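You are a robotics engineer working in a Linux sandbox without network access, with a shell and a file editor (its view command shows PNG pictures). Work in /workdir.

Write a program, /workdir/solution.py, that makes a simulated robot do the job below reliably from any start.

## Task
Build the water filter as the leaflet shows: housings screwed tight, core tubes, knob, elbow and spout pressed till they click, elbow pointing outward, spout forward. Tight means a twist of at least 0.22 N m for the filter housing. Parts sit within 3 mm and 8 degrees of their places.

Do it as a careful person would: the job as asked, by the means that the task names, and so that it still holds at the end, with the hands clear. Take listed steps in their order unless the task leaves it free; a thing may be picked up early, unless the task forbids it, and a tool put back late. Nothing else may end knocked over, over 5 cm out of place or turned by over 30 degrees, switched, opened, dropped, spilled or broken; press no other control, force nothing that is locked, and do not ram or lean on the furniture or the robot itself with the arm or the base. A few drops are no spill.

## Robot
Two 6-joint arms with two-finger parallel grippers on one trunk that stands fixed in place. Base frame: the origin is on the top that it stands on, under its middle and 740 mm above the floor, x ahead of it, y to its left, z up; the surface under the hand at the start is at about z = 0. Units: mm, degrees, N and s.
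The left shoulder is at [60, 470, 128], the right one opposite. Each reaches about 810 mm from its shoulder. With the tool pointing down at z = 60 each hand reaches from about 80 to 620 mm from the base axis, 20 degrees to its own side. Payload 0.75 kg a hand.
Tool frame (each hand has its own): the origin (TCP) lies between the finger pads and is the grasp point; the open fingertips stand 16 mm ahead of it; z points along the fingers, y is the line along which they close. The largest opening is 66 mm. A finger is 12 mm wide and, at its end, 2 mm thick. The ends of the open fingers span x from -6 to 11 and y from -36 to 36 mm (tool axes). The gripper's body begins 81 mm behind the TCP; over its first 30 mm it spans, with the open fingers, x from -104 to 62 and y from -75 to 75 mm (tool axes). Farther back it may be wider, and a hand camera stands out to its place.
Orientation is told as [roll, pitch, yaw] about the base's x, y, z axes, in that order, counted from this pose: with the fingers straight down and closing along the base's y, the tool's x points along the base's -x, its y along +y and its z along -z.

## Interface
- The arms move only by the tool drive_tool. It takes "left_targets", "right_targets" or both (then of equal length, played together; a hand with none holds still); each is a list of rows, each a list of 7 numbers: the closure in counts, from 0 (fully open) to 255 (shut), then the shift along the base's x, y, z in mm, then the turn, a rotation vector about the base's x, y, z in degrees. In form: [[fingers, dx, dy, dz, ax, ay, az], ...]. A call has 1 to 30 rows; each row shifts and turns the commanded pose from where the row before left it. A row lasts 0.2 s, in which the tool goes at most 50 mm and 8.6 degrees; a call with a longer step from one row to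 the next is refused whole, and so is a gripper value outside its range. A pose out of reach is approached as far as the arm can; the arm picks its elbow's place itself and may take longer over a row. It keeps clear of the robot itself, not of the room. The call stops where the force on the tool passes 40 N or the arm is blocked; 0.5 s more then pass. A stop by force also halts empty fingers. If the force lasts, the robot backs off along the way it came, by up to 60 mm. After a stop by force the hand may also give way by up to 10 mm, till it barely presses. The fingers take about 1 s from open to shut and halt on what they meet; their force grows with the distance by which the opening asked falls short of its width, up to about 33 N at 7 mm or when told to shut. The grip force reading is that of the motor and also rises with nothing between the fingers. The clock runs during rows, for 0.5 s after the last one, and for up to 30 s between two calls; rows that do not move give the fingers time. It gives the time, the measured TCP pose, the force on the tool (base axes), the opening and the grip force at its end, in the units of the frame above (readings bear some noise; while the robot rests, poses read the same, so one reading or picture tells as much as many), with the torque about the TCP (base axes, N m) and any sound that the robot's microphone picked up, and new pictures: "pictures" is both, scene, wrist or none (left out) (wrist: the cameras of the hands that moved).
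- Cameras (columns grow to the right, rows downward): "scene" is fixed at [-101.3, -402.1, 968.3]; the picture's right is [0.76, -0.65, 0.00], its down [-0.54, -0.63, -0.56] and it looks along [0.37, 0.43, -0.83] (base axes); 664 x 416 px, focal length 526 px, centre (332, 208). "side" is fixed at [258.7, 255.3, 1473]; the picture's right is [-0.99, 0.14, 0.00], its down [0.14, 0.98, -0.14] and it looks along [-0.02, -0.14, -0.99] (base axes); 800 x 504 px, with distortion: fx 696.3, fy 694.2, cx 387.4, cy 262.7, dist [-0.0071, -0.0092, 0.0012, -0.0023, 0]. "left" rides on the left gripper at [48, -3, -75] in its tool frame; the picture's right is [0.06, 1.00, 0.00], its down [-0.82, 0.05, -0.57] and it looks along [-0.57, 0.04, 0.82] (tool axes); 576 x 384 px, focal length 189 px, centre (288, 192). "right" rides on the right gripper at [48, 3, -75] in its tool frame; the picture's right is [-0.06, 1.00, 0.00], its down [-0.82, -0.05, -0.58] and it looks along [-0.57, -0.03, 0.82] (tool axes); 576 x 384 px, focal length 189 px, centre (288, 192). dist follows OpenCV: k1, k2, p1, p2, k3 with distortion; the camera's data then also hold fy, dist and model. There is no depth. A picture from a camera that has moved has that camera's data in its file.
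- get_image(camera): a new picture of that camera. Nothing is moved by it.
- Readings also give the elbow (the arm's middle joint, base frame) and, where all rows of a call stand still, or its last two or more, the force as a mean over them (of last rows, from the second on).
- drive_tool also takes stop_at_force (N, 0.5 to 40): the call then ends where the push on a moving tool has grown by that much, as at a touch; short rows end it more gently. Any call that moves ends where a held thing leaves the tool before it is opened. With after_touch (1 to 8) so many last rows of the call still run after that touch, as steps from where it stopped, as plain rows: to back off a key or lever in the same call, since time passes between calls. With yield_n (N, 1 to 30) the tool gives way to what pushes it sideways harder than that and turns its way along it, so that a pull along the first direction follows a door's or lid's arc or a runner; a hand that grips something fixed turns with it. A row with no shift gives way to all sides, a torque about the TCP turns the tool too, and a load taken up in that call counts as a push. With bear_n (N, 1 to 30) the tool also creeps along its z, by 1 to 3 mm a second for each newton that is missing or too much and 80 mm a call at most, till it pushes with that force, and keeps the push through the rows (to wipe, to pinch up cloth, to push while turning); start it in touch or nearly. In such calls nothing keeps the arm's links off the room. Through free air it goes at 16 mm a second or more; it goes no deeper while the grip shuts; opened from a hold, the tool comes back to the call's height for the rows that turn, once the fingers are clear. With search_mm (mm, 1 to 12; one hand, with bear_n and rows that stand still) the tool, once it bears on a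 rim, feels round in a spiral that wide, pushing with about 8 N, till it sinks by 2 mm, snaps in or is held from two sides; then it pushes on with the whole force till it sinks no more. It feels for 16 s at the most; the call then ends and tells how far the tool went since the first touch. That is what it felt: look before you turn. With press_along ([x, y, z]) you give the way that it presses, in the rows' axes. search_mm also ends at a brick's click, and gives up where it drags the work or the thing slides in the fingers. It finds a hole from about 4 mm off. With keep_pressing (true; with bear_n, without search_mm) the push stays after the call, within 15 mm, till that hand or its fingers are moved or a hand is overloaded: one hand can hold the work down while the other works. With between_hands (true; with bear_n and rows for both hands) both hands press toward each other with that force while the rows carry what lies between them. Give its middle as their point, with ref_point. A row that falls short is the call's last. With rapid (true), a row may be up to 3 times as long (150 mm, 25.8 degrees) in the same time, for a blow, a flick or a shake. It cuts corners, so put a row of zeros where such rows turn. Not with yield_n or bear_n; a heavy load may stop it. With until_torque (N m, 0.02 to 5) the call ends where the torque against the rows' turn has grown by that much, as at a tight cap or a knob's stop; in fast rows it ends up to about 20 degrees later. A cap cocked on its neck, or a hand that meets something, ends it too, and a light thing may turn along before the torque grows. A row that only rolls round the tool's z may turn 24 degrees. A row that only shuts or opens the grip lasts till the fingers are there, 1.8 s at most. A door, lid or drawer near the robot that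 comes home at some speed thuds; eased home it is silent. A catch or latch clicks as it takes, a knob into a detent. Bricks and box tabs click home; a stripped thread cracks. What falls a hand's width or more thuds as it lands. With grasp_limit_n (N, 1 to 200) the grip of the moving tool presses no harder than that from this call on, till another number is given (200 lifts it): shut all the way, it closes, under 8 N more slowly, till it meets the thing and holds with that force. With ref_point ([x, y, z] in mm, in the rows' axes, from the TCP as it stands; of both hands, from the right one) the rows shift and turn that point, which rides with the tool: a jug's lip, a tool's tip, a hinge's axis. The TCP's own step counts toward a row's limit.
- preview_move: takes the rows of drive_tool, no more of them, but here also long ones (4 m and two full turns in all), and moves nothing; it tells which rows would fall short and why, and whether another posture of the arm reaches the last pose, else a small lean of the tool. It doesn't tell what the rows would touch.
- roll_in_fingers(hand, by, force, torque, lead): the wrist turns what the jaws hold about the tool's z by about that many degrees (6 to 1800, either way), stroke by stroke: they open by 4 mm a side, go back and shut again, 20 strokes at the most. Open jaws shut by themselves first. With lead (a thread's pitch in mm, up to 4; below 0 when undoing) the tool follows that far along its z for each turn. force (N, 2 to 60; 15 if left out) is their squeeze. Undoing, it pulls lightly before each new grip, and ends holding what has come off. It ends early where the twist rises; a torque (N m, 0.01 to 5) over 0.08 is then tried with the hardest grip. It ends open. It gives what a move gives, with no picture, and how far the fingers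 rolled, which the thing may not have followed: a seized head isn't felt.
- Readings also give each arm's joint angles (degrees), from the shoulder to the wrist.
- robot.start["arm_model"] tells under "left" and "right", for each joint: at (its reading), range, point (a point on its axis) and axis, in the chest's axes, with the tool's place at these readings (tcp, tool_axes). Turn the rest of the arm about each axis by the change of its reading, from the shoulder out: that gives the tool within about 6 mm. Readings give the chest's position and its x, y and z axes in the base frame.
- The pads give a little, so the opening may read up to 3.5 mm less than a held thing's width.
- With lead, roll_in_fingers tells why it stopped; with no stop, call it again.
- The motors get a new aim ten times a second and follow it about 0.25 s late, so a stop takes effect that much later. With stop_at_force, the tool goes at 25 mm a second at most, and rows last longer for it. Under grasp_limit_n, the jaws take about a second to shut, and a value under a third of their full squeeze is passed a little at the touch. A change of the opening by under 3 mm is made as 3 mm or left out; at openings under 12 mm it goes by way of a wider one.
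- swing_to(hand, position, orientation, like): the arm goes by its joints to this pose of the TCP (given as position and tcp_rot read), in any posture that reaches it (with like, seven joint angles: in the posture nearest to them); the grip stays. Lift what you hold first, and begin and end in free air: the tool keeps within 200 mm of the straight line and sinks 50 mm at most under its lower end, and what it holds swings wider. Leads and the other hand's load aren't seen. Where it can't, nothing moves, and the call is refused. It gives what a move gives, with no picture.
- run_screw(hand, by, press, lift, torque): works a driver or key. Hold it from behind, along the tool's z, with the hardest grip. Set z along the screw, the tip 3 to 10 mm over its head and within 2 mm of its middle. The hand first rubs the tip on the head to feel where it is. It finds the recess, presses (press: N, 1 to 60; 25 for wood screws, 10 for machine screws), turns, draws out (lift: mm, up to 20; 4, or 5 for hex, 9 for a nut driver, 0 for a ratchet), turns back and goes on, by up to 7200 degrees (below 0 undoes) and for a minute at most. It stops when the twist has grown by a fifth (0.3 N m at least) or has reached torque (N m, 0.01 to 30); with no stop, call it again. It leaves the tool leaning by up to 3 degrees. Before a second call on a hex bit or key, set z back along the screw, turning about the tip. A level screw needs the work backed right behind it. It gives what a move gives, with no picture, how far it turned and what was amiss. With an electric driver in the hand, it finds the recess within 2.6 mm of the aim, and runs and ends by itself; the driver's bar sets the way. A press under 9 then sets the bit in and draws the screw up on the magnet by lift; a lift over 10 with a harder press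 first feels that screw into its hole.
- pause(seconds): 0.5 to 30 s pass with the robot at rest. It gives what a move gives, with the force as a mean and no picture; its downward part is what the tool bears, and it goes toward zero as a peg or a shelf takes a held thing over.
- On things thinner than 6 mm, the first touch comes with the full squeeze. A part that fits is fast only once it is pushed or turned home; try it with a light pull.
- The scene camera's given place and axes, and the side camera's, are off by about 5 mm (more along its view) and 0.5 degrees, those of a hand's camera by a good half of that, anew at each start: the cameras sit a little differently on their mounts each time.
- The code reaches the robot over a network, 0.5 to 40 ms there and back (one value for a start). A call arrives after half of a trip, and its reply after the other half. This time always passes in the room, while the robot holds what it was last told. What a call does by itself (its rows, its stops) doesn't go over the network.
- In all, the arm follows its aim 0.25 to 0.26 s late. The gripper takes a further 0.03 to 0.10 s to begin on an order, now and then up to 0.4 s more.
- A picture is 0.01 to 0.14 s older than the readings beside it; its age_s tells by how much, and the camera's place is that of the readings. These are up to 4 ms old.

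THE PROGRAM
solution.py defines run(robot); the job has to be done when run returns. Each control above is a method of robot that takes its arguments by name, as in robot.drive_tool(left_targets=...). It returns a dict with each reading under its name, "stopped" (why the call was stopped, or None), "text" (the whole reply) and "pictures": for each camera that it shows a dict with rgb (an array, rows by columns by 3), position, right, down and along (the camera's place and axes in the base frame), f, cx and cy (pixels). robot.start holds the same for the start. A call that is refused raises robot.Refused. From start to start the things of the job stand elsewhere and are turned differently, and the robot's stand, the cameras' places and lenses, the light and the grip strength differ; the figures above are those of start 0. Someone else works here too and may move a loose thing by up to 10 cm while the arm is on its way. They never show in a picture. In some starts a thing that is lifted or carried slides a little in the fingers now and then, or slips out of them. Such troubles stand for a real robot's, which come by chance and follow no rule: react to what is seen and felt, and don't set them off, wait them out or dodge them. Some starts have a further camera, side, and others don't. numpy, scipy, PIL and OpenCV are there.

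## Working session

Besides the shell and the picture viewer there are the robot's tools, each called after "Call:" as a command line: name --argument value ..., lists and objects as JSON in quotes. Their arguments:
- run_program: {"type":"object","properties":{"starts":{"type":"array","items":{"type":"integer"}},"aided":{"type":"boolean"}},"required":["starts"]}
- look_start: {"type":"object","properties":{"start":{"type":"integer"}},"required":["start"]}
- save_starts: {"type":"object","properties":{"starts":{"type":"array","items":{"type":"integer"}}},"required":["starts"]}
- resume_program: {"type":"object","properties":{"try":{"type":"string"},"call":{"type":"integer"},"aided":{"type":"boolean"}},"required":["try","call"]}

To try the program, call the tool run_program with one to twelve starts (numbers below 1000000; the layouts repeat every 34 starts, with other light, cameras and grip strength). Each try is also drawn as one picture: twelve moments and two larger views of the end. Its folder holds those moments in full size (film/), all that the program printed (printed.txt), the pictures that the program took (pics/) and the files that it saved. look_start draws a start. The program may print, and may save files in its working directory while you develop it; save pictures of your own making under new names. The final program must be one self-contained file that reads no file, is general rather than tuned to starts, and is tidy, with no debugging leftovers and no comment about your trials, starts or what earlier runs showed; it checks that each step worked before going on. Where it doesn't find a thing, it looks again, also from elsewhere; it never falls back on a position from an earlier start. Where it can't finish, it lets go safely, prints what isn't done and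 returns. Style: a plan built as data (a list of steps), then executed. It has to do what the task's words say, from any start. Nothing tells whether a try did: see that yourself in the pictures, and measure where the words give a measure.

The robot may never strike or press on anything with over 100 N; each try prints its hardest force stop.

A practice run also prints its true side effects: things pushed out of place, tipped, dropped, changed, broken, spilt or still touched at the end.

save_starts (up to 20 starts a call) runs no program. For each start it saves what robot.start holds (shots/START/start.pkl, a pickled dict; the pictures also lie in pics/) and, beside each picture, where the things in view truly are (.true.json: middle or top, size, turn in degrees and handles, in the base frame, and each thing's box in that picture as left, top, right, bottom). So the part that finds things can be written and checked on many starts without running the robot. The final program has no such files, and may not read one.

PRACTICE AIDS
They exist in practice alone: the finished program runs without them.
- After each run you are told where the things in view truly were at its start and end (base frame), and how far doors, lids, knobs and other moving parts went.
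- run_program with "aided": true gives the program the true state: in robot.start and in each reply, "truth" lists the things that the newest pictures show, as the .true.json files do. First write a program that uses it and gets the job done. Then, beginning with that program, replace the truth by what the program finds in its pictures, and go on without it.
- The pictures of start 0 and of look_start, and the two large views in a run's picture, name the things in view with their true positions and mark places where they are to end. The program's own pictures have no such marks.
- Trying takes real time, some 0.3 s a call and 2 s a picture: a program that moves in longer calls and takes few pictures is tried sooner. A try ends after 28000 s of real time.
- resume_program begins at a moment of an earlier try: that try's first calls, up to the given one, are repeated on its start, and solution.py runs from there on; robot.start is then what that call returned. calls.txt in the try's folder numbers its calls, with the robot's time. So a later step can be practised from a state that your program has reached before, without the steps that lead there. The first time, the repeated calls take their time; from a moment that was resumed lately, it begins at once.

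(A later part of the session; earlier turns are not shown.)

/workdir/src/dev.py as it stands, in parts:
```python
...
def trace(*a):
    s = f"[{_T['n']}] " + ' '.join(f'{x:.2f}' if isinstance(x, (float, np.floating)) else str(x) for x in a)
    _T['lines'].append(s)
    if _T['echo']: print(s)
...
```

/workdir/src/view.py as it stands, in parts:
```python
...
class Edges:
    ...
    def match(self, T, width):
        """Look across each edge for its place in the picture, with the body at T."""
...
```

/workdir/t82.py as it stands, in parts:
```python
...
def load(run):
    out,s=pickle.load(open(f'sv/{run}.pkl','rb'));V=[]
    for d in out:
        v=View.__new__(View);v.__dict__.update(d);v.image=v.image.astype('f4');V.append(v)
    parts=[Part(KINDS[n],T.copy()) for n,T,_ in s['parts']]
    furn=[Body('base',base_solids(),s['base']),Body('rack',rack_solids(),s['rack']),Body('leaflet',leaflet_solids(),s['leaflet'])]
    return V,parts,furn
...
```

View /workdir/runs/031_start109/film.png

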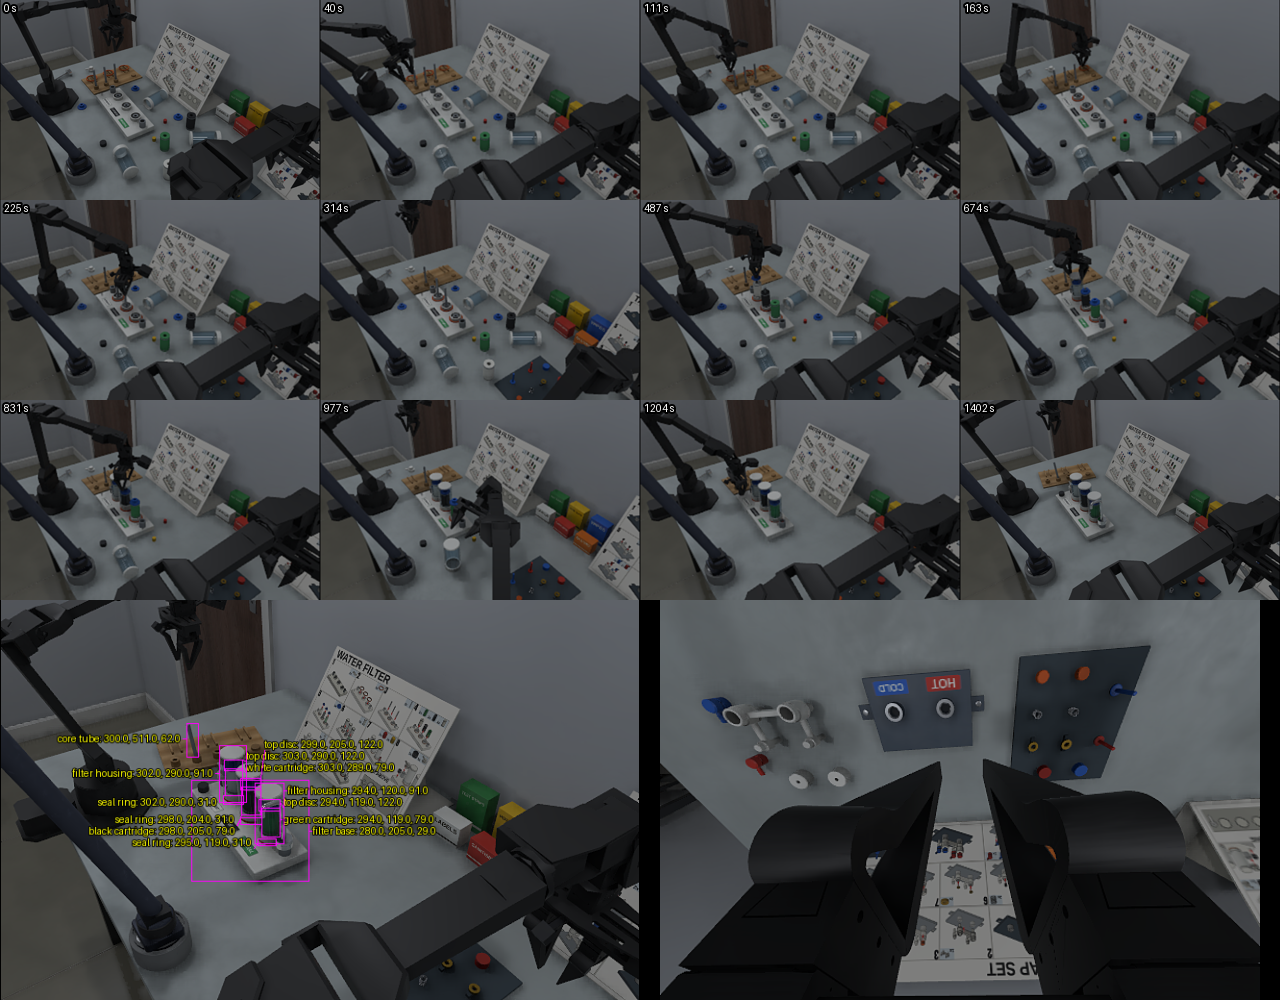

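```bash
cd /workdir && grep -v "settle\|sink" runs/031_start109/trace.txt | awk -F'[][]' '$2>125 && $2<=190' | cut -c1-170 | grep -v resync | head -50; python - <<'E'
import json,glob,collections,numpy as np
ours=('ring','tube','cartridge','top disc','filter housing','strainer','check valve','knob','elbow','spout')
for s in range(34):
    seen=[];lf=None;names=set()
    for f in glob.glob(f'shots/{s}/pics/*.true.json'):
        t=json.load(open(f))
        th=t['things'] if isinstance(t,dict) else t
        for x in th:
            if not isinstance(x,dict): continue
            n=x.get('name','');c=x.get('centre',x.get('middle'));names.add(n)
            if 'leaflet' in n and 'tap' not in n: lf=c
            if any(o in n for o in ours): seen.append(c)
    if s==0: print(names)
    a=np.array(seen);print(s,None if lf is None else np.round(lf),a.min(0).round()[:2],a.max(0).round()[:2])
E
grep -H "\] rack" runs/03[1]*/trace.txt runs/02[568]*/trace.txt | sed 's/.*start\([0-9]*\).*leaflet/\1/' | tr '\n' ' '
```

```text
[126] confirm tube 0.43 [ 7.13  1.81  0.06  0.   -0.   -0.87] [0.43 0.34 0.32] 
[126] choose mineral core tube right 24.77 70 75 0 [ 548.22 -360.35    4.81] None
[127] confirm tube 0.43 [ 2.94  0.74  0.1   0.   -0.    1.32] [0.43 0.43 0.35] 
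[128] DRIFT [ 0.81  3.06  0.39  0.36  0.32 -0.81]
[130] confirm tube 0.46 [ 4.27 -2.92  0.11  0.   -0.    4.72] [0.46 0.36 0.34] 
[131] TOLD stopped in row 2 (right hand): the force on the tool passed its limit at 40 N (the readings are from after the stop); the commanded pose is now the measured on
[131] TROUBLE mineral core tube stopped in row 2 (right hand): the force on the tool passed its limit at 40 N (the readings are from after the stop); the commanded pose i
[134] choose mineral core tube right 28.75 70 75 0 [ 549.74 -362.28    4.81] None
[135] confirm tube 0.51 [  0.66 -12.25   0.13   0.     0.     0.02] [0.51 0.49] 
[135] choose mineral core tube right 28.74 70 75 0 [ 550.38 -374.53    4.81] None
[136] confirm tube 0.48 [  0.   -14.31   0.13  -0.01  -0.    -0.02] [0.48 0.47 0.39] 
[136] choose mineral core tube right 24.74 70 75 0 [ 550.4  -388.84    4.81] None
[137] DRIFT [-1.96  0.84  0.35 -0.8  -0.36  2.84]
[139] confirm tube 0.52 [  0.33 -14.03   0.02  -0.01  -0.    -0.05] [0.52 0.5 ] 
[139] choose mineral core tube right 24.73 70 75 0 [ 550.79 -402.87    4.81] None
[140] DRIFT [-1.33  0.95 -0.01 -0.82 -0.07  3.75]
[142] confirm tube 0.46 [ -0.03 -11.42   0.12  -0.01  -0.     0.03] [0.46 0.45 0.38] 
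[142] choose mineral core tube right 24.73 70 75 0 [ 550.73 -414.29    4.81] None
[143] DRIFT [-1.02  0.73  0.52 -0.81 -0.43  3.84]
[145] confirm tube 0.49 [  0.28 -14.23   0.11  -0.    -0.     0.03] [0.49 0.48 0.38] 
[145] choose mineral core tube right 24.72 70 75 0 [ 550.98 -428.53    4.81] None
[146] DRIFT [-1.17  0.86  0.28 -0.75 -0.26  3.28]
[148] confirm tube 0.49 [ -0.12 -12.68   0.15  -0.    -0.     0.01] [0.49 0.47 0.42] 
[148] choose mineral core tube right 24.72 70 75 0 [ 550.85 -441.21    4.81] None
[149] DRIFT [-0.98  0.73  0.55 -0.64 -0.74  3.38]
[151] confirm tube 0.47 [  0.19 -14.9    0.16  -0.01  -0.    -0.08] [0.47 0.45 0.4 ] 
[151] choose mineral core tube right 24.71 70 75 0 [ 551.11 -456.11    4.81] None
[152] DRIFT [-1.    0.77  0.35 -0.59 -0.32  3.66]
[154] confirm tube 0.53 [  0.39 -13.03   0.13  -0.    -0.     0.11] [0.53 0.51] 
[154] TROUBLE mineral core tube the tube could not be taken
[157] choose mineral core tube right 24.71 70 75 0 [ 551.4  -469.15    4.81] None
[158] DRIFT [-1.1   1.09  1.3  -0.77 -1.04  3.16]
[160] confirm tube 0.51 [ -0.82 -13.51   0.03  -0.    -0.     0.02] [0.51 0.5 ] 
[160] choose mineral core tube right 24.70 70 75 0 [ 550.56 -482.66    4.81] None
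[161] TOLD stopped in row 4 (right hand): the force on the tool passed its limit at 40 N (the readings are from after the stop); the commanded pose is now the measured on
[161] TROUBLE mineral core tube stopped in row 4 (right hand): the force on the tool passed its limit at 40 N (the readings are from after the stop); the commanded pose i
[164] choose mineral core tube right 28.70 70 75 0 [ 550.56 -482.66    4.81] None
[165] confirm tube 0.47 [-0.28 14.07  0.13  0.    0.   -0.04] [0.47 0.45 0.39] 
[165] choose mineral core tube right 28.71 70 75 0 [ 550.32 -468.6     4.81] None
[166] confirm tube 0.48 [  0.15 -10.64   0.1    0.     0.    -0.03] [0.48 0.45 0.38] 
[166] choose mineral core tube right 28.70 70 75 0 [ 550.51 -479.23    4.81] None
[167] confirm tube 0.48 [  0.24 -13.1    0.18   0.     0.    -0.01] [0.48 0.45 0.38] 
[167] choose mineral core tube right 28.70 70 75 0 [ 550.75 -492.34    4.81] None
[168] confirm tube 0.50 [ 0.07 -1.1   0.2  -0.01 -0.   -0.02] [0.5  0.49 0.39] 
[169] TOLD stopped in row 5 (right hand): the force on the tool passed its limit at 61 N (the readings are from after the stop); the commanded pose is now the measured on
[169] TROUBLE mineral core tube stopped in row 5 (right hand): the force on the tool passed its limit at 61 N (the readings are from after the stop); the commanded pose i
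[172] choose mineral core tube right 29.60 70 -90 12 [ 550.84 -493.44    4.81] [ -1.    -0.01   0.   279.   -74.58   4.81]
[173] DRIFT [ 1.76 -0.23 -0.11  1.14 -0.06 -3.65]
[175] confirm tube 0.45 [ 0.53  8.95  0.01  0.01  0.   -0.03] [0.45 0.42 0.36] 
[175] choose mineral core tube right 29.60 70 -90 12 [ 551.4  -484.49    4.81] [ -1.    -0.01   0.   279.   -74.62   4.81]
{'inlet strainer', 'filter housing', 'seal ring', 'green cartridge', 'core tube', 'top disc', 'white cartridge', 'check valve', 'filter base', 'black cartridge'}
0 None [  71. -393.] [485. 391.]
1 None [ 102. -229.] [475. 423.]
2 None [ 108. -385.] [586. 332.]
3 None [ 122. -358.] [543. 348.]
4 None [  49. -298.] [509. 332.]
5 None [ 170. -275.] [494. 398.]
6 None [ 177. -352.] [462. 334.]
7 None [ 143. -184.] [468. 532.]
8 None [ 117. -261.] [467. 442.]
9 None [  75. -314.] [422. 382.]
10 None [ 120. -229.] [510. 524.]
11 None [ 124. -304.] [550. 395.]
12 None [ 100. -280.] [438. 382.]
13 None [ 146. -373.] [525. 437.]
14 None [  98. -390.] [555. 355.]
15 None [ 135. -399.] [530. 332.]
16 None [  89. -330.] [482. 320.]
17 None [  86. -312.] [426. 382.]
18 None [  98. -345.] [554. 423.]
19 None [  70. -371.] [451. 468.]
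20 None [ 133. -243.] [487. 377.]
21 None [  51. -306.] [511. 430.]
22 None [ 132. -215.] [546. 333.]
23 None [ 136. -342.] [491. 333.]
24 None [  89. -218.] [447. 446.]
25 None [ 170. -345.] [492. 345.]
26 None [ 157. -320.] [606. 385.]
27 None [ 132. -374.] [562. 449.]
28 None [  45. -391.] [522. 370.]
29 None [  50. -307.] [515. 382.]
30 None [  88. -385.] [462. 368.]
31 None [ 113. -257.] [496. 447.]
32 None [ 180. -315.] [571. 332.]
33 None [ 130. -324.] [504. 469.]
102 [535.1   16.47  -1.9 ] 104 [539.78  11.9   -1.32] 105 [536.32  16.33   0.05] 106 [477.87  21.11   0.12] 107 [539.62  17.67  -0.76] 108 [536.37   7.98   0.73] 109 [533.03 218.04  -4.29] 110 [535.76 113.91   0.91] 111 [489.28  81.95  -0.48] 112 [524.65 107.06   1.71] 113 [531.75  66.64  -6.27] 115 [542.1    8.79  -4.07] 15 [528.74   6.6   -0.33] 16 [537.33  12.82  -1.53] 17 [489.5   59.96   0.92] 19 [543.42   4.58  -5.42] 20 [536.97   5.31   2.38] 21 [490.79   9.97  -5.34] 22 [530.93   3.25   2.  ] 24 [483.68 118.8   -3.73] 25 [530.01  10.48   0.8 ] 26 [536.41  55.13   2.1 ] 28 [476.18  17.6   -0.85] 29 [484.69  63.14   1.21] 31 [533.88 134.39   0.18] 32 [543.85  17.08  -3.07] 35 [533.06  68.44   0.3 ] 37 [535.91  14.75   1.2 ] 39 [539.92  16.76   0.09] 40 [535.7    8.55   0.74] 41 [532.7  217.49  -6.02] 42 [534.54 106.64   1.86] 47 [539.31  17.21   0.28] 52 [537.77  72.05   0.51] 57 [538.29   1.55   4.17] 67 [541.17   2.84  -0.15] 101 [539.42   2.04  -1.26] 65 [536.51 140.94  -4.29] 68 [533.67  15.6    0.05] 69 [533.19  67.79  -1.23] 70 [535.99  13.03   1.52] 72 [481.08  21.81  -5.28] 77 [488.55  80.09  -0.11] 78 [531.08 118.18  -7.35] 79 [529.63  68.65   1.25] 80 [480.    65.52  -1.87] 82 [530.13   9.85  -1.8 ] 91 [542.83   6.11  -2.47] 
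```

```bash
cd /workdir && awk -F'[][]' '$2>=660 && $2<=700' runs/031_start104/trace.txt | cut -c1-250 | head -70
```

```text
[660] confirm elbow 0.49 [-0.61 -0.11  0.06 -0.15  0.01 -0.53] [0.49 0.49 0.37] 
[660] settle 0 [-1.91 -0.54 -1.33 -0.13  0.1  -0.49]
[661] settle 1 [ 0.01 -0.38  0.19  0.13  0.   -0.42]
[662] gripped 33.50 24.30 [ 0.1  -0.26  0.18 -0.    0.05 -0.4 ]
[663] held elbow 33.50  0.22 [ 0.06  0.06 -0.04 -0.08  0.07 -0.65] 0.19 [ -2.48   0.27 -10.72  -0.03  12.14   0.18]
[664] held elbow 33.50  0.37 [ 0.28  0.02 -0.35 -0.09 -0.18 -0.35] 0.24 [5.68 0.03 5.59 0.4  9.37 1.71]
[664] base 105 158 [ 1.07 -0.15 -0.63  0.04 -0.32  0.08]
[665] settle 0 [-1.26 -0.85 -1.06  0.03  0.01 -0.15]
[666] settle 1 [-0.44 -0.37 -0.46 -0.07 -0.02 -0.15]
[667] sink [ 0.7  -0.01  7.65  0.14  0.14  0.13] [-1.3, 1.7, 4.6]
[668] sink [0.42 0.48 4.92 0.38 0.4  0.1 ] [-3.5, 3.8, 2.0]
[669] sink [ 0.72  0.44  3.01 -0.12  0.38  0.07] [5.2, -6.3, 2.3]
[670] sink [ 0.68 -0.43  1.28 -0.43  0.49 -0.57] [-0.3, 0.0, 5.7]
[671] sink [ 0.24 -0.49  0.51 -0.18  0.26 -0.52] [2.4, -1.4, 6.0]
[671] enter elbow [ 0.24 -0.49 52.01 -0.18  0.26 -0.52]
[672] TOLD heard: snap
[672] pressed 6 [ 0.05 -0.07 49.22 -0.06  0.19 -0.41] [5.3, -4.9, 14.5] heard: snap
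[674] opened [-0.09  0.2   0.09]
[675] base 95 127 [ 0.2   0.17  0.46 -0.28 -0.06 -0.05]
[675] FITTED elbow 0.50 [-0.47 -0.82  1.41 -0.44  0.48 -0.97] [0.5 0.5]
[675] STEP spout
[676] resync left [ 0.1 -0.1  0.4] [ 0.13 -0.03  0.02 -0.28 -0.11 -0.05] [-0.02 -0.09  0.23  0.1   0.01  0.23]
[676] choose spout left 14.92 70 60 18 [180.28 179.17  19.08] [  0.   0.   1. 180. 165.   0.]
[677] confirm spout 0.59 [ 0.64 -0.88 -0.23  0.09 -0.01 -0.26] [0.59 0.58] 
[678] confirm spout 0.60 [ 0.48 -0.23 -0.62  0.09 -0.01 -0.35] [0.6 0.6] 
[678] settle 0 [-0.06 -1.35 -1.33  0.08  0.28 -0.41]
[679] settle 1 [-0.61 -0.85 -1.51  0.32  0.7  -0.17]
[680] settle 2 [-0.89 -0.66 -1.5   0.43  0.84 -0.09]
[681] TOLD stopped in row 1 (left hand): the force on the tool passed its limit at 59 N (the readings are from after the stop); the commanded pose is now the measured one
[681] TROUBLE spout stopped in row 1 (left hand): the force on the tool passed its limit at 59 N (the readings are from after the stop); the commanded pose is now the measured one
[685] resync left [ 1.74 -0.55 -0.02] [-0.08  0.79 -0.01 -0.61 -0.14 -0.24] [-0.3   0.24  0.22 -0.74 -0.05  0.16]
[685] choose spout left 15.08 40 60 18 [180.79 178.06  19.08] [  0.   0.   1. 180. 165.   0.]
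[686] confirm spout 0.69 [-2.06  0.09 -0.74  0.03 -0.04 -0.86] [0.69 0.69] 
[687] confirm spout 0.62 [ 0.48  0.31 -0.14 -0.08 -0.03 -0.12] [0.62 0.6 ] 
[687] settle 0 [ 1.   -0.03  2.77 -0.4  -0.76 -0.81]
[688] settle 1 [ 0.04 -0.6   1.23 -0.31  0.09 -0.19]
[689] gripped 8.80 23.90 [-0.19 -0.98  0.92 -0.4   0.11 -0.1 ]
[690] held spout 8.80  0.55 [ 0.05  0.49 -0.19  0.27 -0.74 -0.47] 0.43 [  5.05   0.04   7.9    0.09 -12.87  -0.13]
[691] held spout 8.80  0.54 [ 0.14 -0.28 -0.82  0.07 -0.21 -0.11] 0.53 [-0.25 -0.65 -2.94  0.37  2.01 -0.64]
[693] sink [-1.52  0.77  4.78  0.62 -0.01  0.12] [-4.9, 11.6, 15.0]
[694] sink [-1.2   0.34  4.67  0.22 -0.3   0.36] [-4.8, 8.1, 15.4]
[694] stood [-1.2   0.34 -0.33  0.22 -0.3   0.36]
[696] opened [-0.68  0.22 -0.1 ]
[698] see_turn 0.68 0.23 5.29 [-0.23 -3.34 -0.01]
[698] choose spout right 2.18 11 30 21 [178.82 165.3    0.  ] None
[700] confirm spout 0.64 [-1.46 -1.11 -0.97  0.15  0.27  0.  ] [0.64 0.63] 
```

```bash
cd /workdir && cat t77.py; python t77.py 031_start104 676 690 left; cat sh.py; python sh.py 031_start104 677,678,686,687 2 1
```

```text
import pickle,sys,numpy as np
np.set_printoptions(precision=1,suppress=True,linewidth=200)
L=pickle.load(open(f'runs/{sys.argv[1]}/log.pkl','rb'));h=sys.argv[4]
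for i in range(int(sys.argv[2]),int(sys.argv[3])+1):
    n,k,r,t=L[i];rows=np.array(k.get(h+'_targets',[[0]*7]))
    print(i,n[:5],len(rows),rows[:,1:].sum(0),np.array(r[h+'_position']),np.array(r[h+'_joint angles']),r[h+'_contact_force'],r[h+'_width'],[l[:90] for l in r['text'].split('\n') if not l.startswith(("left","right","chest","t:","stops so","picture"))])
676 swing 1 [0 0 0 0 0 0] [326.  159.7 112.6] [ 46.4   8.4   0.  102.4   7.   62.2 -32. ] [0.1, -0.9, -7.8] 44.7 []
677 drive 27 [-140.2  111.   -77.8  -15.9   74.1  143.6] [188.7 268.4  54.2] [ 28.5 -18.7   0.  156.1  58.1  43.   68.7] [1.0, -0.4, 7.4] 25.5 []
678 drive 7 [ -1.  -14.6 -37.7   0.   -0.2  -0.3] [189.  254.4  17.8] [ 32.6  -7.6   0.  157.6  75.2  35.4  51. ] [0.4, 8.9, 15.8] 25.5 []
679 drive 2 [ 1.7 -2.   0.7 -0.5 -0.1  0.1] [189.6 253.9  18. ] [ 32.6  -7.5   0.  157.6  75.7  35.4  50. ] [-1.0, 14.0, 18.5] 26.3 []
680 drive 2 [-0.3 -0.2 -1.2  0.   0.3  0.3] [189.9 253.7  18. ] [ 32.6  -7.5   0.  157.6  76.1  35.4  49.5] [-4.2, 20.7, 26.6] 26.8 []
681 drive 2 [0. 0. 0. 0. 0. 0.] [189.1 253.4  18. ] [ 33.6  -8.2   0.  158.   76.5  34.2  50.9] [-3.0, -0.2, -0.5] 23.9 ['stopped in row 1 (left hand): the force on the tool passed its limit at 59 N (the readings']
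682 drive 1 [ 1.7 -1.9  0.9 -0.3  0.   0.5] [187.5 253.6  18.8] [ 32.9  -8.    0.  158.   76.3  35.5  50.2] [-5.8, 5.2, 2.3] 8.8 []
683 drive 2 [0. 0. 0. 0. 0. 0.] [187.5 253.6  18.8] [ 32.9  -8.    0.  158.   76.2  35.5  50.2] [0.3, -0.1, 0.0] 18.7 []
684 drive 5 [-0.8 -1.1 36.  -1.1 -0.4 -1.4] [184.8 253.6  48.8] [ 32.6 -15.8   0.  155.9  63.6  40.2  65.1] [-1.8, -1.9, -10.0] 18.7 []
685 swing 1 [0 0 0 0 0 0] [186.5 253.1  48.7] [ 32.7 -15.9   0.  155.9  63.6  39.5  65.7] [5.8, -1.2, -6.6] 18.7 []
686 drive 3 [ -0.7 -17.4  10.2   0.6   0.3  -0.5] [184.2 237.   57.5] [ 38.  -16.2   0.  153.1  60.4  38.2  74.4] [1.9, 1.0, -8.4] 25.7 []
687 drive 7 [ -7.3  -9.  -49.5   1.4   2.   -0.1] [182.9 224.2  17.9] [ 41.1  -4.9   0.  154.2  78.2  32.3  55.8] [2.0, 3.6, 8.2] 25.5 []
688 drive 2 [ 5.8 -2.5 11.3 -1.5 -2.3 -0.4] [183.8 224.8  19.4] [ 41.   -5.5   0.  154.2  77.4  32.2  55.6] [2.6, -3.5, -7.4] 25.7 []
689 drive 2 [0. 0. 0. 0. 0. 0.] [184.  225.2  19.7] [ 40.9  -5.6   0.  154.2  77.   32.2  55.9] [2.8, -1.9, -1.9] 8.8 []
690 drive 6 [-1.2  0.2 35.9  0.2  0.1 -0.6] [182.6 226.7  52.1] [ 41.  -13.9   0.  152.2  62.   35.9  73.8] [-0.3, -0.6, -10.1] 8.8 []
"""python sh.py run call,call,... [cols] [scale] [crop]"""
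exec(open('lab.py').read())
R=Replay(rundir(sys.argv[1]));calls=[int(c) for c in sys.argv[2].split(',')]
F=[(i,f) for c in calls for (i,cam),f in R.files.items() if i==c]
crop=eval(sys.argv[5]) if len(sys.argv)>5 else None
ims=[cv2.imread(f) for i,f in F];ims=[np.clip(im*(150/np.percentile(im,70)),0,255).astype('uint8') for im in ims]
mont(ims,labels=[str(i) for i,f in F],cols=int(sys.argv[3]) if len(sys.argv)>3 else 4,scale=float(sys.argv[4]) if len(sys.argv)>4 else 1,gain=1,crop=crop)
```

View /workdir/v/a.png

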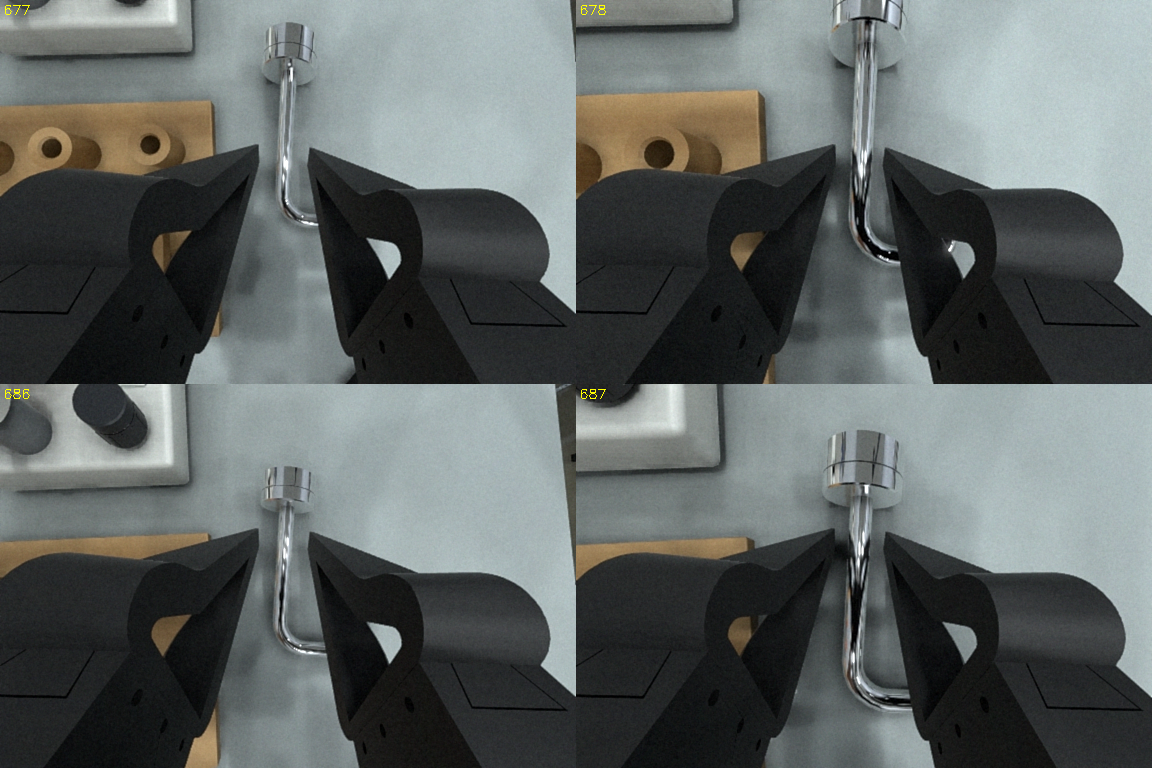

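```bash
cd /workdir && cat src/plan.py
```

```text
# ---------------------------------------------------------------- choosing grasps and ways

TURNS = np.array([spun(a) for a in range(0, 360, 15)])
FAR, MARGIN, FOREARM, LONGEST = 25.0, 20.0, 43.0, 599.0


def robot_fixtures(arms):
    """The parts of the robot that stand on the table: its mast and the arms' feet."""
    mast = [Tube(50, 0, 36, GREY), Tube(42, 36, 110, BLACK), rod((0, 0, 90), (-180, 0, 640), 26, BLACK)]
    feet = [Tube(108, 0, 16, BLACK), Tube(60, 16, 160, BLACK), Box((-200, -48, 0), (0, 48, 58), BLACK)]
    return [Body("mast", mast, np.eye(4))] + [Body("foot", feet, at(*arm.kin.shoulder[:2])) for arm in arms]


def placed(poses, spheres):
    """The middles of a set of spheres, for each of many poses."""
    return spheres[:, :3] @ poses[:, :3, :3].transpose(0, 2, 1) + poses[:, None, :3, 3]


def clearances(bodies, poses, spheres, arm=None):
    """For each pose of a set of spheres, and of the forearm of an arm that has its tool there, the least distance
    (up to FAR) from the table and from each body. What is only vaguely known never counts as touched."""
    points, sizes = placed(poses, spheres), spheres[:, 3]
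    if arm:
        elbow, wrist = arm.kin.elbow(arm.kin.inverse(poses)), poses[:, :3, 3] - poses[:, :3, 2] * arm.kin.hand
        points = np.hstack([points, elbow[:, None] + np.linspace(0, 0.9, 10)[:, None] * (wrist - elbow)[:, None]])
        sizes = np.r_[sizes, np.full(10, FOREARM)]
    flat, radii = points.reshape(-1, 3), np.tile(sizes, len(poses))
    least = [np.minimum((points[..., 2] - sizes).min(1), FAR)]
    for body in bodies:
        away = flat - body.middle
        near = np.flatnonzero(np.einsum("ij,ij->i", away, away) < (body.reach + radii + FAR) ** 2)
        if len(near):
            gaps = np.full(len(flat), FAR)
            gaps[near] = np.minimum(body.gap(flat[near], FAR + radii[near]) - radii[near], FAR)
            least.append(np.maximum(gaps.reshape(len(poses), -1).min(1), -np.inf if isinstance(body, Body) else 1.0))
    return np.array(least).T


def shoulder_room(arm, poses):
    """About how far the hand is from the space round its shoulder that the robot keeps free."""
    return np.linalg.norm(poses[..., :3, 3] - 70 * poses[..., :3, 2] - np.r_[arm.kin.shoulder[:2], 60], axis=-1) - 180


def self_clearance(arm, poses, q):
    """How far the hand stays from its own arm and shoulder."""
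    spheres = hand_spheres(FULL_OPENING)[-20:-3]
    points, elbow = placed(poses, spheres), arm.kin.elbow(q)
    wrist = poses[:, :3, 3] - poses[:, :3, 2] * arm.kin.hand
    least = np.maximum(shoulder_room(arm, poses), 0.4 * shoulder_room(arm, poses) + 15)
    for a, b in ((elbow, 0.2 * elbow + 0.8 * wrist), (arm.kin.shoulder + 0 * elbow, elbow)):
        along, to = (b - a)[:, None], points - a[:, None]
        share = np.clip(np.sum(to * along, -1) / np.sum(along * along, -1), 0, 1)
        least = np.minimum(least, (np.linalg.norm(to - share[..., None] * along, axis=-1) - spheres[:, 3] - 30).min(1))
    return least


class Grasps:
    """All ways to hold a kind of part: tool poses in its frame, by class (grip and tilt) and by turn about its axis."""

    def __init__(self, kind, grips):
        self.classes = [(grip, tilt) for grip in grips for tilt in grip.tilts]
        self.tools = np.array([TURNS @ hand_pose((0, grip.aside, grip.height), 0, tilt) @ at(-PAD_X, 0, grip.depth - FINGERTIP)
                               for grip, tilt in self.classes])
        self.cost = np.full(self.tools.shape[:2], np.inf)
        for row, (grip, _) in enumerate(self.classes):
            itself = Body(kind.name, [*kind.solids, *kind.guards * (not grip.lying)], at(0, 0, 1000))
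            self.cost[row, clearances([itself], itself.T @ self.tools[row], hand_spheres(grip.width + 2)).min(1) > 0.3] = grip.cost


def approach_opening(grip):
    return min(grip.width + 16, FULL_OPENING)


def release_opening(grip):
    return min(grip.width + 10, FULL_OPENING)


def pose_costs(arm, tools, opening, rise, bodies, slack=0.0, slope=0.0, presses=False):
    """What it costs an arm to stand at each tool pose and that much above it; infinite where it can't,
    even with its limits eased by slack (mm and degrees). The fingers have to close about level, or up to a slope.
    An arm that presses should be well bent, as a stretched one reads forces that are not there."""
    raised = at(0, 0, rise) @ tools
    q, above = arm.kin.inverse(tools), arm.kin.inverse(raised)
    tilt = np.degrees(np.arccos(np.clip(-tools[:, 2, 2], -1, 1)))
    level = (tilt < 96 + slack) & (np.abs(tools[:, 2, 1]) < 0.13 + 0.03 * slack + slope)
    good = np.flatnonzero(arm.allows(q, slack) & arm.allows(above, 2 * slack) & level)
    cost = np.full(len(tools), np.inf)
    if len(good):
        q, above, tilt = q[good], above[good], tilt[good]
        gaps = clearances(bodies, tools[good], hand_spheres(opening), arm)
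        own = np.minimum(self_clearance(arm, tools[good], q), self_clearance(arm, raised[good], above))
        price = (tilt / 35) ** 2 + np.sum(2 * np.clip(1 - gaps[:, 1:] / 10, 0, 1) ** 2, axis=1)
        price += (np.maximum(46 - above[:, 2], 0) / 10) ** 2 + (np.maximum(30 - q[:, 4], 0) / 12) ** 2
        price += (np.maximum(tools[good, 2, :3] @ arm.mount[:3, 2] + 0.55, 0) / 0.4) ** 2 + presses * np.clip(64 - q[:, 2], 0, 15) / 3
        price += (q[:, 3] / 70) ** 2 + 0.3 * (q[:, 5] / 120) ** 2 + 4 * np.clip(1 - own / 25, 0, 1) ** 2
        price += np.maximum(20 - shoulder_room(arm, tools[good]), 0) / 6
        for T in arm.shunned:
            alike = np.einsum("nij,ij->n", tools[good, :3, :3], T[:3, :3]) > 2.85
            price += 4 * (alike & (np.linalg.norm(tools[good, :3, 3] - T[:3, 3], axis=1) < 25))
        cost[good] = np.where((gaps.min(1) > 0.8 - slack) & (own > 3 - slack), price, np.inf)
    return cost


def grasp_costs(arm, kind, T, opening, rise, bodies, presses=False):
    """The cost of each of a kind's grasps, with the part at T."""
    grasps, costs = kind.grasps, np.full(kind.grasps.cost.shape, np.inf)
    for grip in T[2, 2] < 0.6 and [grip for grip in kind.grips if grip.lying] or kind.grips:
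        rows = [k for k, (other, _) in enumerate(grasps.classes) if other is grip]
        usable = np.isfinite(grasps.cost[rows])
        some = np.full(usable.shape, np.inf)
        slope = np.hypot(*T[:2, 2]) if T[2, 2] > 0.85 else 0.0
        some[usable] = pose_costs(arm, T @ grasps.tools[rows][usable], opening(grip), rise, bodies, 0, slope, presses)
        costs[rows] = some
    return costs


@dataclass
class Transfer:
    """A way to take a part, and where to put it down first if it can't go straight to its place."""
    cost: float
    arm: Arm
    part: Part
    grasp: tuple
    stopover: np.ndarray


class Ways:
    """For each arm and grasp of a part: what it costs to take it, and to get it to its place from there on."""

    def __init__(self, arms, part, take, leave):
        self.arms, self.part, self.take = arms, part, take + part.kind.grasps.cost
        self.leave, self.over, self.stopovers = self.leaving(leave), np.zeros(leave.shape, int), [None]

    def leaving(self, costs):
        """A round part may be left with any turn."""
        return np.broadcast_to(costs.min(2, keepdims=True), costs.shape) if self.part.kind.round else costs

    def widen(self, stopovers):
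        """Also allow for putting the part down at one of these poses and taking it anew."""
        known = self.leave + self.part.kind.grasps.cost
        for T, costs in stopovers:
            onward = self.leaving(costs) + (costs + known).min() + 2
            self.over[onward < self.leave] = len(self.stopovers)
            self.leave = np.minimum(self.leave, onward)
            self.stopovers.append(T)

    def bar(self, transfer):
        self.take[(self.arms.index(transfer.arm), *transfer.grasp)] = np.inf

    def best(self):
        total = self.take + self.leave
        index = np.unravel_index(total.argmin(), total.shape)
        return Transfer(total[index], self.arms[index[0]], self.part, index[1:], self.stopovers[self.over[index]])


def part_spheres(part):
    """Spheres that cover a part, in its own frame."""
    spheres = []
    for solid in part.solids:
        size = min(solid.radius, 9.0)
        for z in np.linspace(solid.z0, solid.z1, int((solid.z1 - solid.z0) / 14) + 2):
            ring = TURNS[::3, :3, 0] * (solid.radius - 0.5 * size) + z * EZ if solid.radius > 9 else [z * EZ]
            spheres += [(*p, 0.7 * size) for p in apply(solid.frame, ring)]
    return np.array(spheres)


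def lowest(part, T):
    """The height of a part's lowest point at a pose."""
    return min(apply(T @ solid.frame, solid.outline(np.zeros(3), 4.0)[0])[:, 2].min() for solid in part.solids)


def lifted(arm, q, level):
    """The joint pose with the tool raised to a level: drawn in if the arm is too short, and leant if the wrist can't bend so far."""
    T = arm.kin.forward(q)
    if T[2, 3] >= level:
        return q
    T[2, 3] = level
    wrist = apply(T, (0, 0, -arm.kin.hand)) - arm.kin.shoulder
    T[:2, 3] += min(np.sqrt(max(LONGEST ** 2 - wrist[2] ** 2, 0)) - np.hypot(*wrist[:2]), 0) * unit(wrist[:2])
    return arm.within(arm.kin.inverse(T))


def between(arm, a, b, step=38.0):
    """Joint poses from a to b, at most a row apart."""
    shares = np.linspace(0, 1, 9)
    poses = [arm.kin.forward(a + (b - a) * s) for s in shares]
    steps = np.array([difference(B, A) for A, B in zip(poses, poses[1:])])
    count = int(8 * max(np.linalg.norm(steps[:, :3], axis=1).max() / step, np.linalg.norm(steps[:, 3:], axis=1).max() / 7.6)) + 1
    return [a + (b - a) * k / count for k in range(1, count + 1)]


def arch(arm, start, end, level, detour, steps):
    """Joint poses straight up from start to a level, across by way of a detour's poses, and straight down to end."""
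    def climb(q, step):
        low = arm.kin.forward(q)[2, 3]
        return [q] + [lifted(arm, q, z) for z in np.linspace(low, level, int(np.ceil(max(level - low, 0) / step)) + 1)[1:]]

    up, down = climb(start, steps[0]), climb(end, steps[2])[::-1]
    corners = [up[-1], *detour, down[0]]
    return np.array(up + [q for a, b in zip(corners, corners[1:]) for q in between(arm, a, b, steps[1])] + down[1:])


def crowding(arm, path, bodies, spheres):
    """How much a way through joint poses lacks of its margin to things; near its ends less is asked."""
    poses = np.array([arm.kin.forward(q) for q in path])
    gaps = np.c_[clearances(bodies, poses, spheres, arm), self_clearance(arm, poses, path)]
    away = np.linalg.norm(poses[:, None, :3, 3] - poses[[0, -1], :3, 3], axis=2)
    wanted = np.minimum((gaps[[0, -1]] + 0.25 * np.maximum(away[..., None] - 20, 0) - 2).min(1), MARGIN)
    return np.sum(np.maximum(wanted - gaps, 0) ** 2 * (1 + 9 * (gaps < 3)))


def route(arm, goal, bodies):
    """A way to a tool pose: up as far as is needed, across (by a detour, if need be), and down."""
    start, end = arm.q, arm.kin.inverse(goal)
    spheres = hand_spheres(max(arm.width, FULL_OPENING * (1 - arm.closure / 255)))
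    if arm.part:
        held = part_spheres(arm.part)
        spheres = np.vstack([spheres, np.c_[apply(arm.carried, held[:, :3]), held[:, 3]]])
    if np.linalg.norm(goal[:2, 3] - arm.T[:2, 3]) > 120:
        bodies = bodies + [Body("loose things", [Box((-900, -900, 0), (900, 900, 60), GREY)], np.eye(4))]
    levels, chance, options = np.arange(min(arm.T[2, 3], goal[2, 3], 400), 420, 20), np.random.default_rng(0), []
    for attempt, level in enumerate([*levels, *chance.choice(levels, 60)]):
        detour, price = [], 0.05 * level
        if attempt >= len(levels):
            halfway = (lifted(arm, start, level) + lifted(arm, end, level)) / 2
            detour = [arm.within(halfway + chance.normal((0, -10, 0, 0, 0, 0), (15, 12, 20, 25, 20, 30)))]
            price = 60 + 0.3 * arm.kin.forward(detour[0])[2, 3]
        options.append((crowding(arm, arch(arm, start, end, level, detour, (18, 18, 18)), bodies, spheres), price, level, detour))
        if min(option[0] for option in options) <= (300 if attempt + 1 >= len(levels) else 0):
            break
    lack, _, level, detour = min(options, key=lambda option: option[0] + option[1])
    if lack > 30 or detour: trace("route", round(lack), len(options), round(level), len(detour))  # dbg
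    return list(arch(arm, start, end, level, detour, (30, 38, 25))[1:])


def backed_off(tool, part, clear):
    """A tool pose drawn back and up until its fingers are clear of a part by so much."""
    poses = np.array([at(*unit(EZ - tool[:3, 2]) * way) @ tool for way in range(6, 160, 2)])
    return poses[np.argmax(clearances([part], poses, hand_spheres(0)).min(1) >= clear)]
```

```bash
cd /workdir && python - <<'E'
import glob,re,collections,pickle,numpy as np
C=collections.Counter();F=[]
for d in sorted(glob.glob('runs/02[3-8]_*')+glob.glob('runs/031_*')):
    n=0
    try: L=pickle.load(open(d+'/log.pkl','rb'))
    except Exception: continue
    for l in open(d+'/trace.txt'):
        m=re.match(r'\[(\d+)\] (\w+) ?(.*)',l)
        if not m: continue
        c,k,r=m.groups()
        if k=='STEP': n=0;step=r
        if k=='choose': n+=1;hand='left' if ' left ' in r else 'right'
        if k=='gripped':
            C[n]+=1
            if n>2: print(d,step,n,c)
            n=0
            f=L[int(c)-1][2].get(hand+'_contact_force');g=L[int(c)][2].get(hand+'_contact_force');F.append((f[2],np.linalg.norm(g),step,d[5:],c))
print(C)
z=np.array([f[0] for f in F]);print(np.percentile(z,[1,10,50,90,97,99,100]))
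print(sorted(F)[::-1][:25])
E
```

```text
runs/025_start19 spout 4 628
runs/026_start37 carbon core tube 5 134
runs/027_start57 sediment housing 3 54
Counter({1: 1270, 2: 82, 4: 1, 5: 1, 3: 1})
[-8.346 -5.4    1.     6.6    7.5    8.292 20.1  ]
[(20.1, np.float64(14.575664650368436), 'spout', '023_start2', '44'), (15.5, np.float64(18.207141456033124), 'mineral top disc', '026_start37', '317'), (13.1, np.float64(17.096198407833246), 'spout', '024_start2', '38'), (11.1, np.float64(11.67433081593973), 'spout', '025_start28', '644'), (10.8, np.float64(13.898201322473351), 'spout', '023_start33', '102'), (10.7, np.float64(14.828014027508875), 'spout', '031_start109', '717'), (10.4, np.float64(14.676171162806735), 'mineral top disc', '026_start41', '243'), (9.7, np.float64(14.270949512909084), 'mineral top disc', '031_start105', '244'), (9.4, np.float64(10.99954544515363), 'spout', '024_start4', '50'), (8.9, np.float64(9.73755616158387), 'elbow', '025_start25', '624'), (8.7, np.float64(14.777347529242183), 'mineral top disc', '031_start102', '253'), (8.7, np.float64(9.248783703817493), 'elbow', '028_start91', '606'), (8.5, np.float64(13.409325113517086), 'elbow', '028_start77', '659'), (8.4, np.float64(9.586448768965491), 'sediment top disc', '025_start25', '193'), (8.2, np.float64(9.575489543621254), 'elbow', '031_start115', '653'), (8.1, np.float64(9.487887014504336), 'mineral seal ring', '025_start28', '65'), (8.1, np.float64(9.105492847726586), 'sediment seal ring', '031_start110', '35'), (8.0, np.float64(4.73392015141785), 'elbow', '026_start32', '673'), (7.9, np.float64(11.903360869939211), 'spout', '028_start70', '809'), (7.9, np.float64(8.038034585643434), 'sediment core tube', '031_start110', '79'), (7.9, np.float64(7.200694410957876), 'spout', '028_start68', '798'),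 (7.8, np.float64(7.823681997627459), 'mineral core tube', '031_start113', '118'), (7.8, np.float64(7.619711280619495), 'elbow', '031_start108', '608'), (7.8, np.float64(5.711392124517455), 'sediment seal ring', '026_start42', '35'), (7.7, np.float64(13.486660075793415), 'spout', '025_start29', '647')]
```

```bash
cd /workdir && grep -v "settle\|sink" runs/025_start19/trace.txt | awk -F'[][]' '$2>=612 && $2<=628' | cut -c1-170; echo; grep -v "settle\|sink" runs/026_start37/trace.txt | awk -F'[][]' '$2>=112 && $2<=134' | cut -c1-170; grep "discover tube" runs/02[568]*/trace.txt runs/031*/trace.txt | awk -F'[][]' '$2<40' | sed 's/.*start\([0-9]*\).*tube/\1/' | python -c "
import sys,re
for l in sys.stdin:
    t=eval(l[l.index('['):l.index(']')+1]);print(l.split()[0],[x[0] for x in t if x[3]>40],[x[0] for x in t if x[3]<=40],end='; ')"
```

```text
[615] rubbed 2.50 [-0.17 -0.73 51.71  0.23  0.18  0.25]
[615] enter elbow [-0.17 -0.73 51.71  0.23  0.18  0.25]
[616] TOLD heard: snap
[616] pressed 6 [-0.38 -1.26 49.78 -0.26 -0.06 -0.21] [1.0, -4.4, 14.7] heard: snap
[618] opened [ 0.51 -0.18 -0.09]
[619] base 174 187 [-0.09  0.06  0.59 -0.29 -0.06  0.01]
[619] FITTED elbow 0.57 [ 0.94 -0.11 -0.08  0.74  0.34  0.81] [0.56 0.57]
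[619] STEP spout
[620] resync left [ 0.2  -0.09  0.52] [ 0.11 -0.13 -0.07 -0.17  0.04  0.08] [-0.02  0.46 -0.12  0.02  0.01  0.1 ]
[620] choose spout right 18.63 55 90 17 [ 433.16 -143.57   20.57] [   0.34    0.93   -0.14  121.64 -145.07   20.57]
[622] confirm spout 0.52 [-11.    -6.22  -1.48   0.73  -0.91  -3.82] [0.52 0.26] leans
[622] choose spout right 18.55 70 90 17 [ 418.42 -148.85   19.64] [   0.4     0.91   -0.12  117.9  -144.13   19.64]
[623] confirm spout 0.68 [-4.46 -5.24  2.16 -0.51 -0.79 -2.79] [0.68 0.61] leans
[623] choose spout right 18.87 70 90 17 [ 411.27 -153.14   19.86] [   0.45    0.89   -0.12  115.21 -143.18   19.86]
[624] confirm spout 0.86 [ 2.92  5.61 -0.64 -2.62 -0.6   0.01] [0.86 0.69] leans
[624] choose spout right 18.78 40 90 18 [ 414.12 -147.21   22.07] [   0.83    0.54   -0.16  331.37 -305.85   22.07]
[625] confirm spout 0.77 [-0.05 -0.36 -0.3  -0.54 -1.41  0.62] [0.77 0.77] leans
[626] confirm spout 0.69 [ 0.19  0.35 -0.98 -0.53 -1.93 -0.08] [0.69 0.69] leans
[628] gripped 8.70 32.50 [ 0.27  0.34 -0.08  0.58 -0.52 -0.35]

[112] discover tube [(1.13, 265, 245, 62)] [1.13]
[112] choose carbon core tube left 0.17 66 10 4 [320.62 244.44   6.87] None
[113] confirm tube 0.29 [ 0.7   1.37 -0.07  0.39 -0.49 -0.02] [0.29 0.26 0.24] leans
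[116] again rack 0.65 [ 0.09  0.37  0.19 -0.05  0.12  0.18]
[118] discover tube [(1.07, 321, 245, 62)] [1.08 1.07]
[118] choose carbon core tube left 0.20 66 10 1 [265.66 244.69   7.89] None
[119] confirm tube 0.28 [ 1.3  -4.53 -0.23  0.58  0.16 -0.  ] [0.28 0.27 0.2 ] leans
[122] again rack 0.65 [ 0.16  0.05 -0.02 -0.07  0.05 -0.1 ]
[124] discover tube [(1.11, 265, 245, 62)] [1.11]
[124] choose carbon core tube left 0.21 66 10 5 [265.4  244.72   7.86] None
[125] confirm tube 0.29 [-0.2  -0.74 -0.13 -0.34 -0.    0.  ] [0.29 0.29 0.24] leans
[128] again rack 0.64 [-0.05  0.08  0.04 -0.06  0.03  0.06]
[130] discover tube [(1.1, 266, 245, 62)] [1.1]
[130] choose carbon core tube left 0.25 66 10 1 [320.86 244.67   7.57] None
[131] confirm tube 0.35 [ 0.15 -0.51 -0.14  0.25 -1.29  0.04] [0.35 0.29 0.25] leans
[132] confirm tube 0.73 [-0.26 -0.91  0.12 -0.82  0.98 -0.16] [0.73 0.73] leans
[134] gripped 8.80 28.70 [-0.43 -0.81  0.7   0.32  0.34 -0.83]
15 [0.97, 0.9, 0.71] []; 16 [1.23, 1.2, 1.18] []; 17 [1.13, 1.13, 1.08] []; 19 [1.0, 1.0, 0.92] []; 20 [1.18, 1.17, 1.1] []; 21 [1.2, 1.17, 1.09] []; 22 [1.1, 1.03, 0.83] []; 24 [1.1, 1.09, 1.07] []; 25 [0.93, 0.75, 0.54] []; 26 [0.84, 0.81, 0.8] []; 28 [1.15, 1.08, 1.04] []; 29 [1.08, 0.89, 0.88] []; 31 [1.19, 1.14, 1.14] []; 32 [1.18, 1.13, 1.04] []; 35 [0.89, 0.66, 0.61] []; 37 [1.18, 1.18, 1.16] []; 39 [1.19, 1.17, 1.12] []; 40 [1.14, 1.12, 0.95] []; 41 [1.13, 1.08, 0.61] [0.48]; 42 [1.2, 1.19, 1.07] []; 47 [1.13, 1.1, 0.91] []; 52 [1.06, 1.01, 1.0] []; 57 [0.91, 0.87, 0.6] []; 67 [1.18, 1.1, 1.1] []; 101 [1.11, 1.06, 1.06] []; 65 [1.16, 1.04, 0.93] []; 68 [0.88, 0.84, 0.79] []; 69 [0.71, 0.68, 0.64] []; 70 [1.12, 1.03, 1.01] []; 72 [1.15, 1.13, 1.07] []; 77 [1.18, 1.12, 1.11] []; 78 [0.87, 0.75, 0.73] []; 79 [0.82, 0.78, 0.65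] []; 80 [0.78, 0.64, 0.49] []; 82 [1.05, 1.04, 0.98] []; 91 [1.16, 0.92, 0.82] []; 102 [1.14, 1.11, 1.11] []; 104 [1.1, 1.07, 0.97] []; 105 [1.23, 1.13, 1.1] []; 106 [1.16, 1.11, 1.08] []; 107 [1.19, 1.17, 1.16] []; 108 [1.17, 1.09, 1.06] []; 109 [1.04, 1.01, 0.6] [0.63, 0.53]; 110 [1.17, 1.15, 1.08] []; 111 [1.25, 1.13, 1.07] []; 112 [0.97, 0.93, 0.69] []; 113 [0.86, 0.76, 0.48] []; 115 [1.1, 1.09, 0.84] []; 
```

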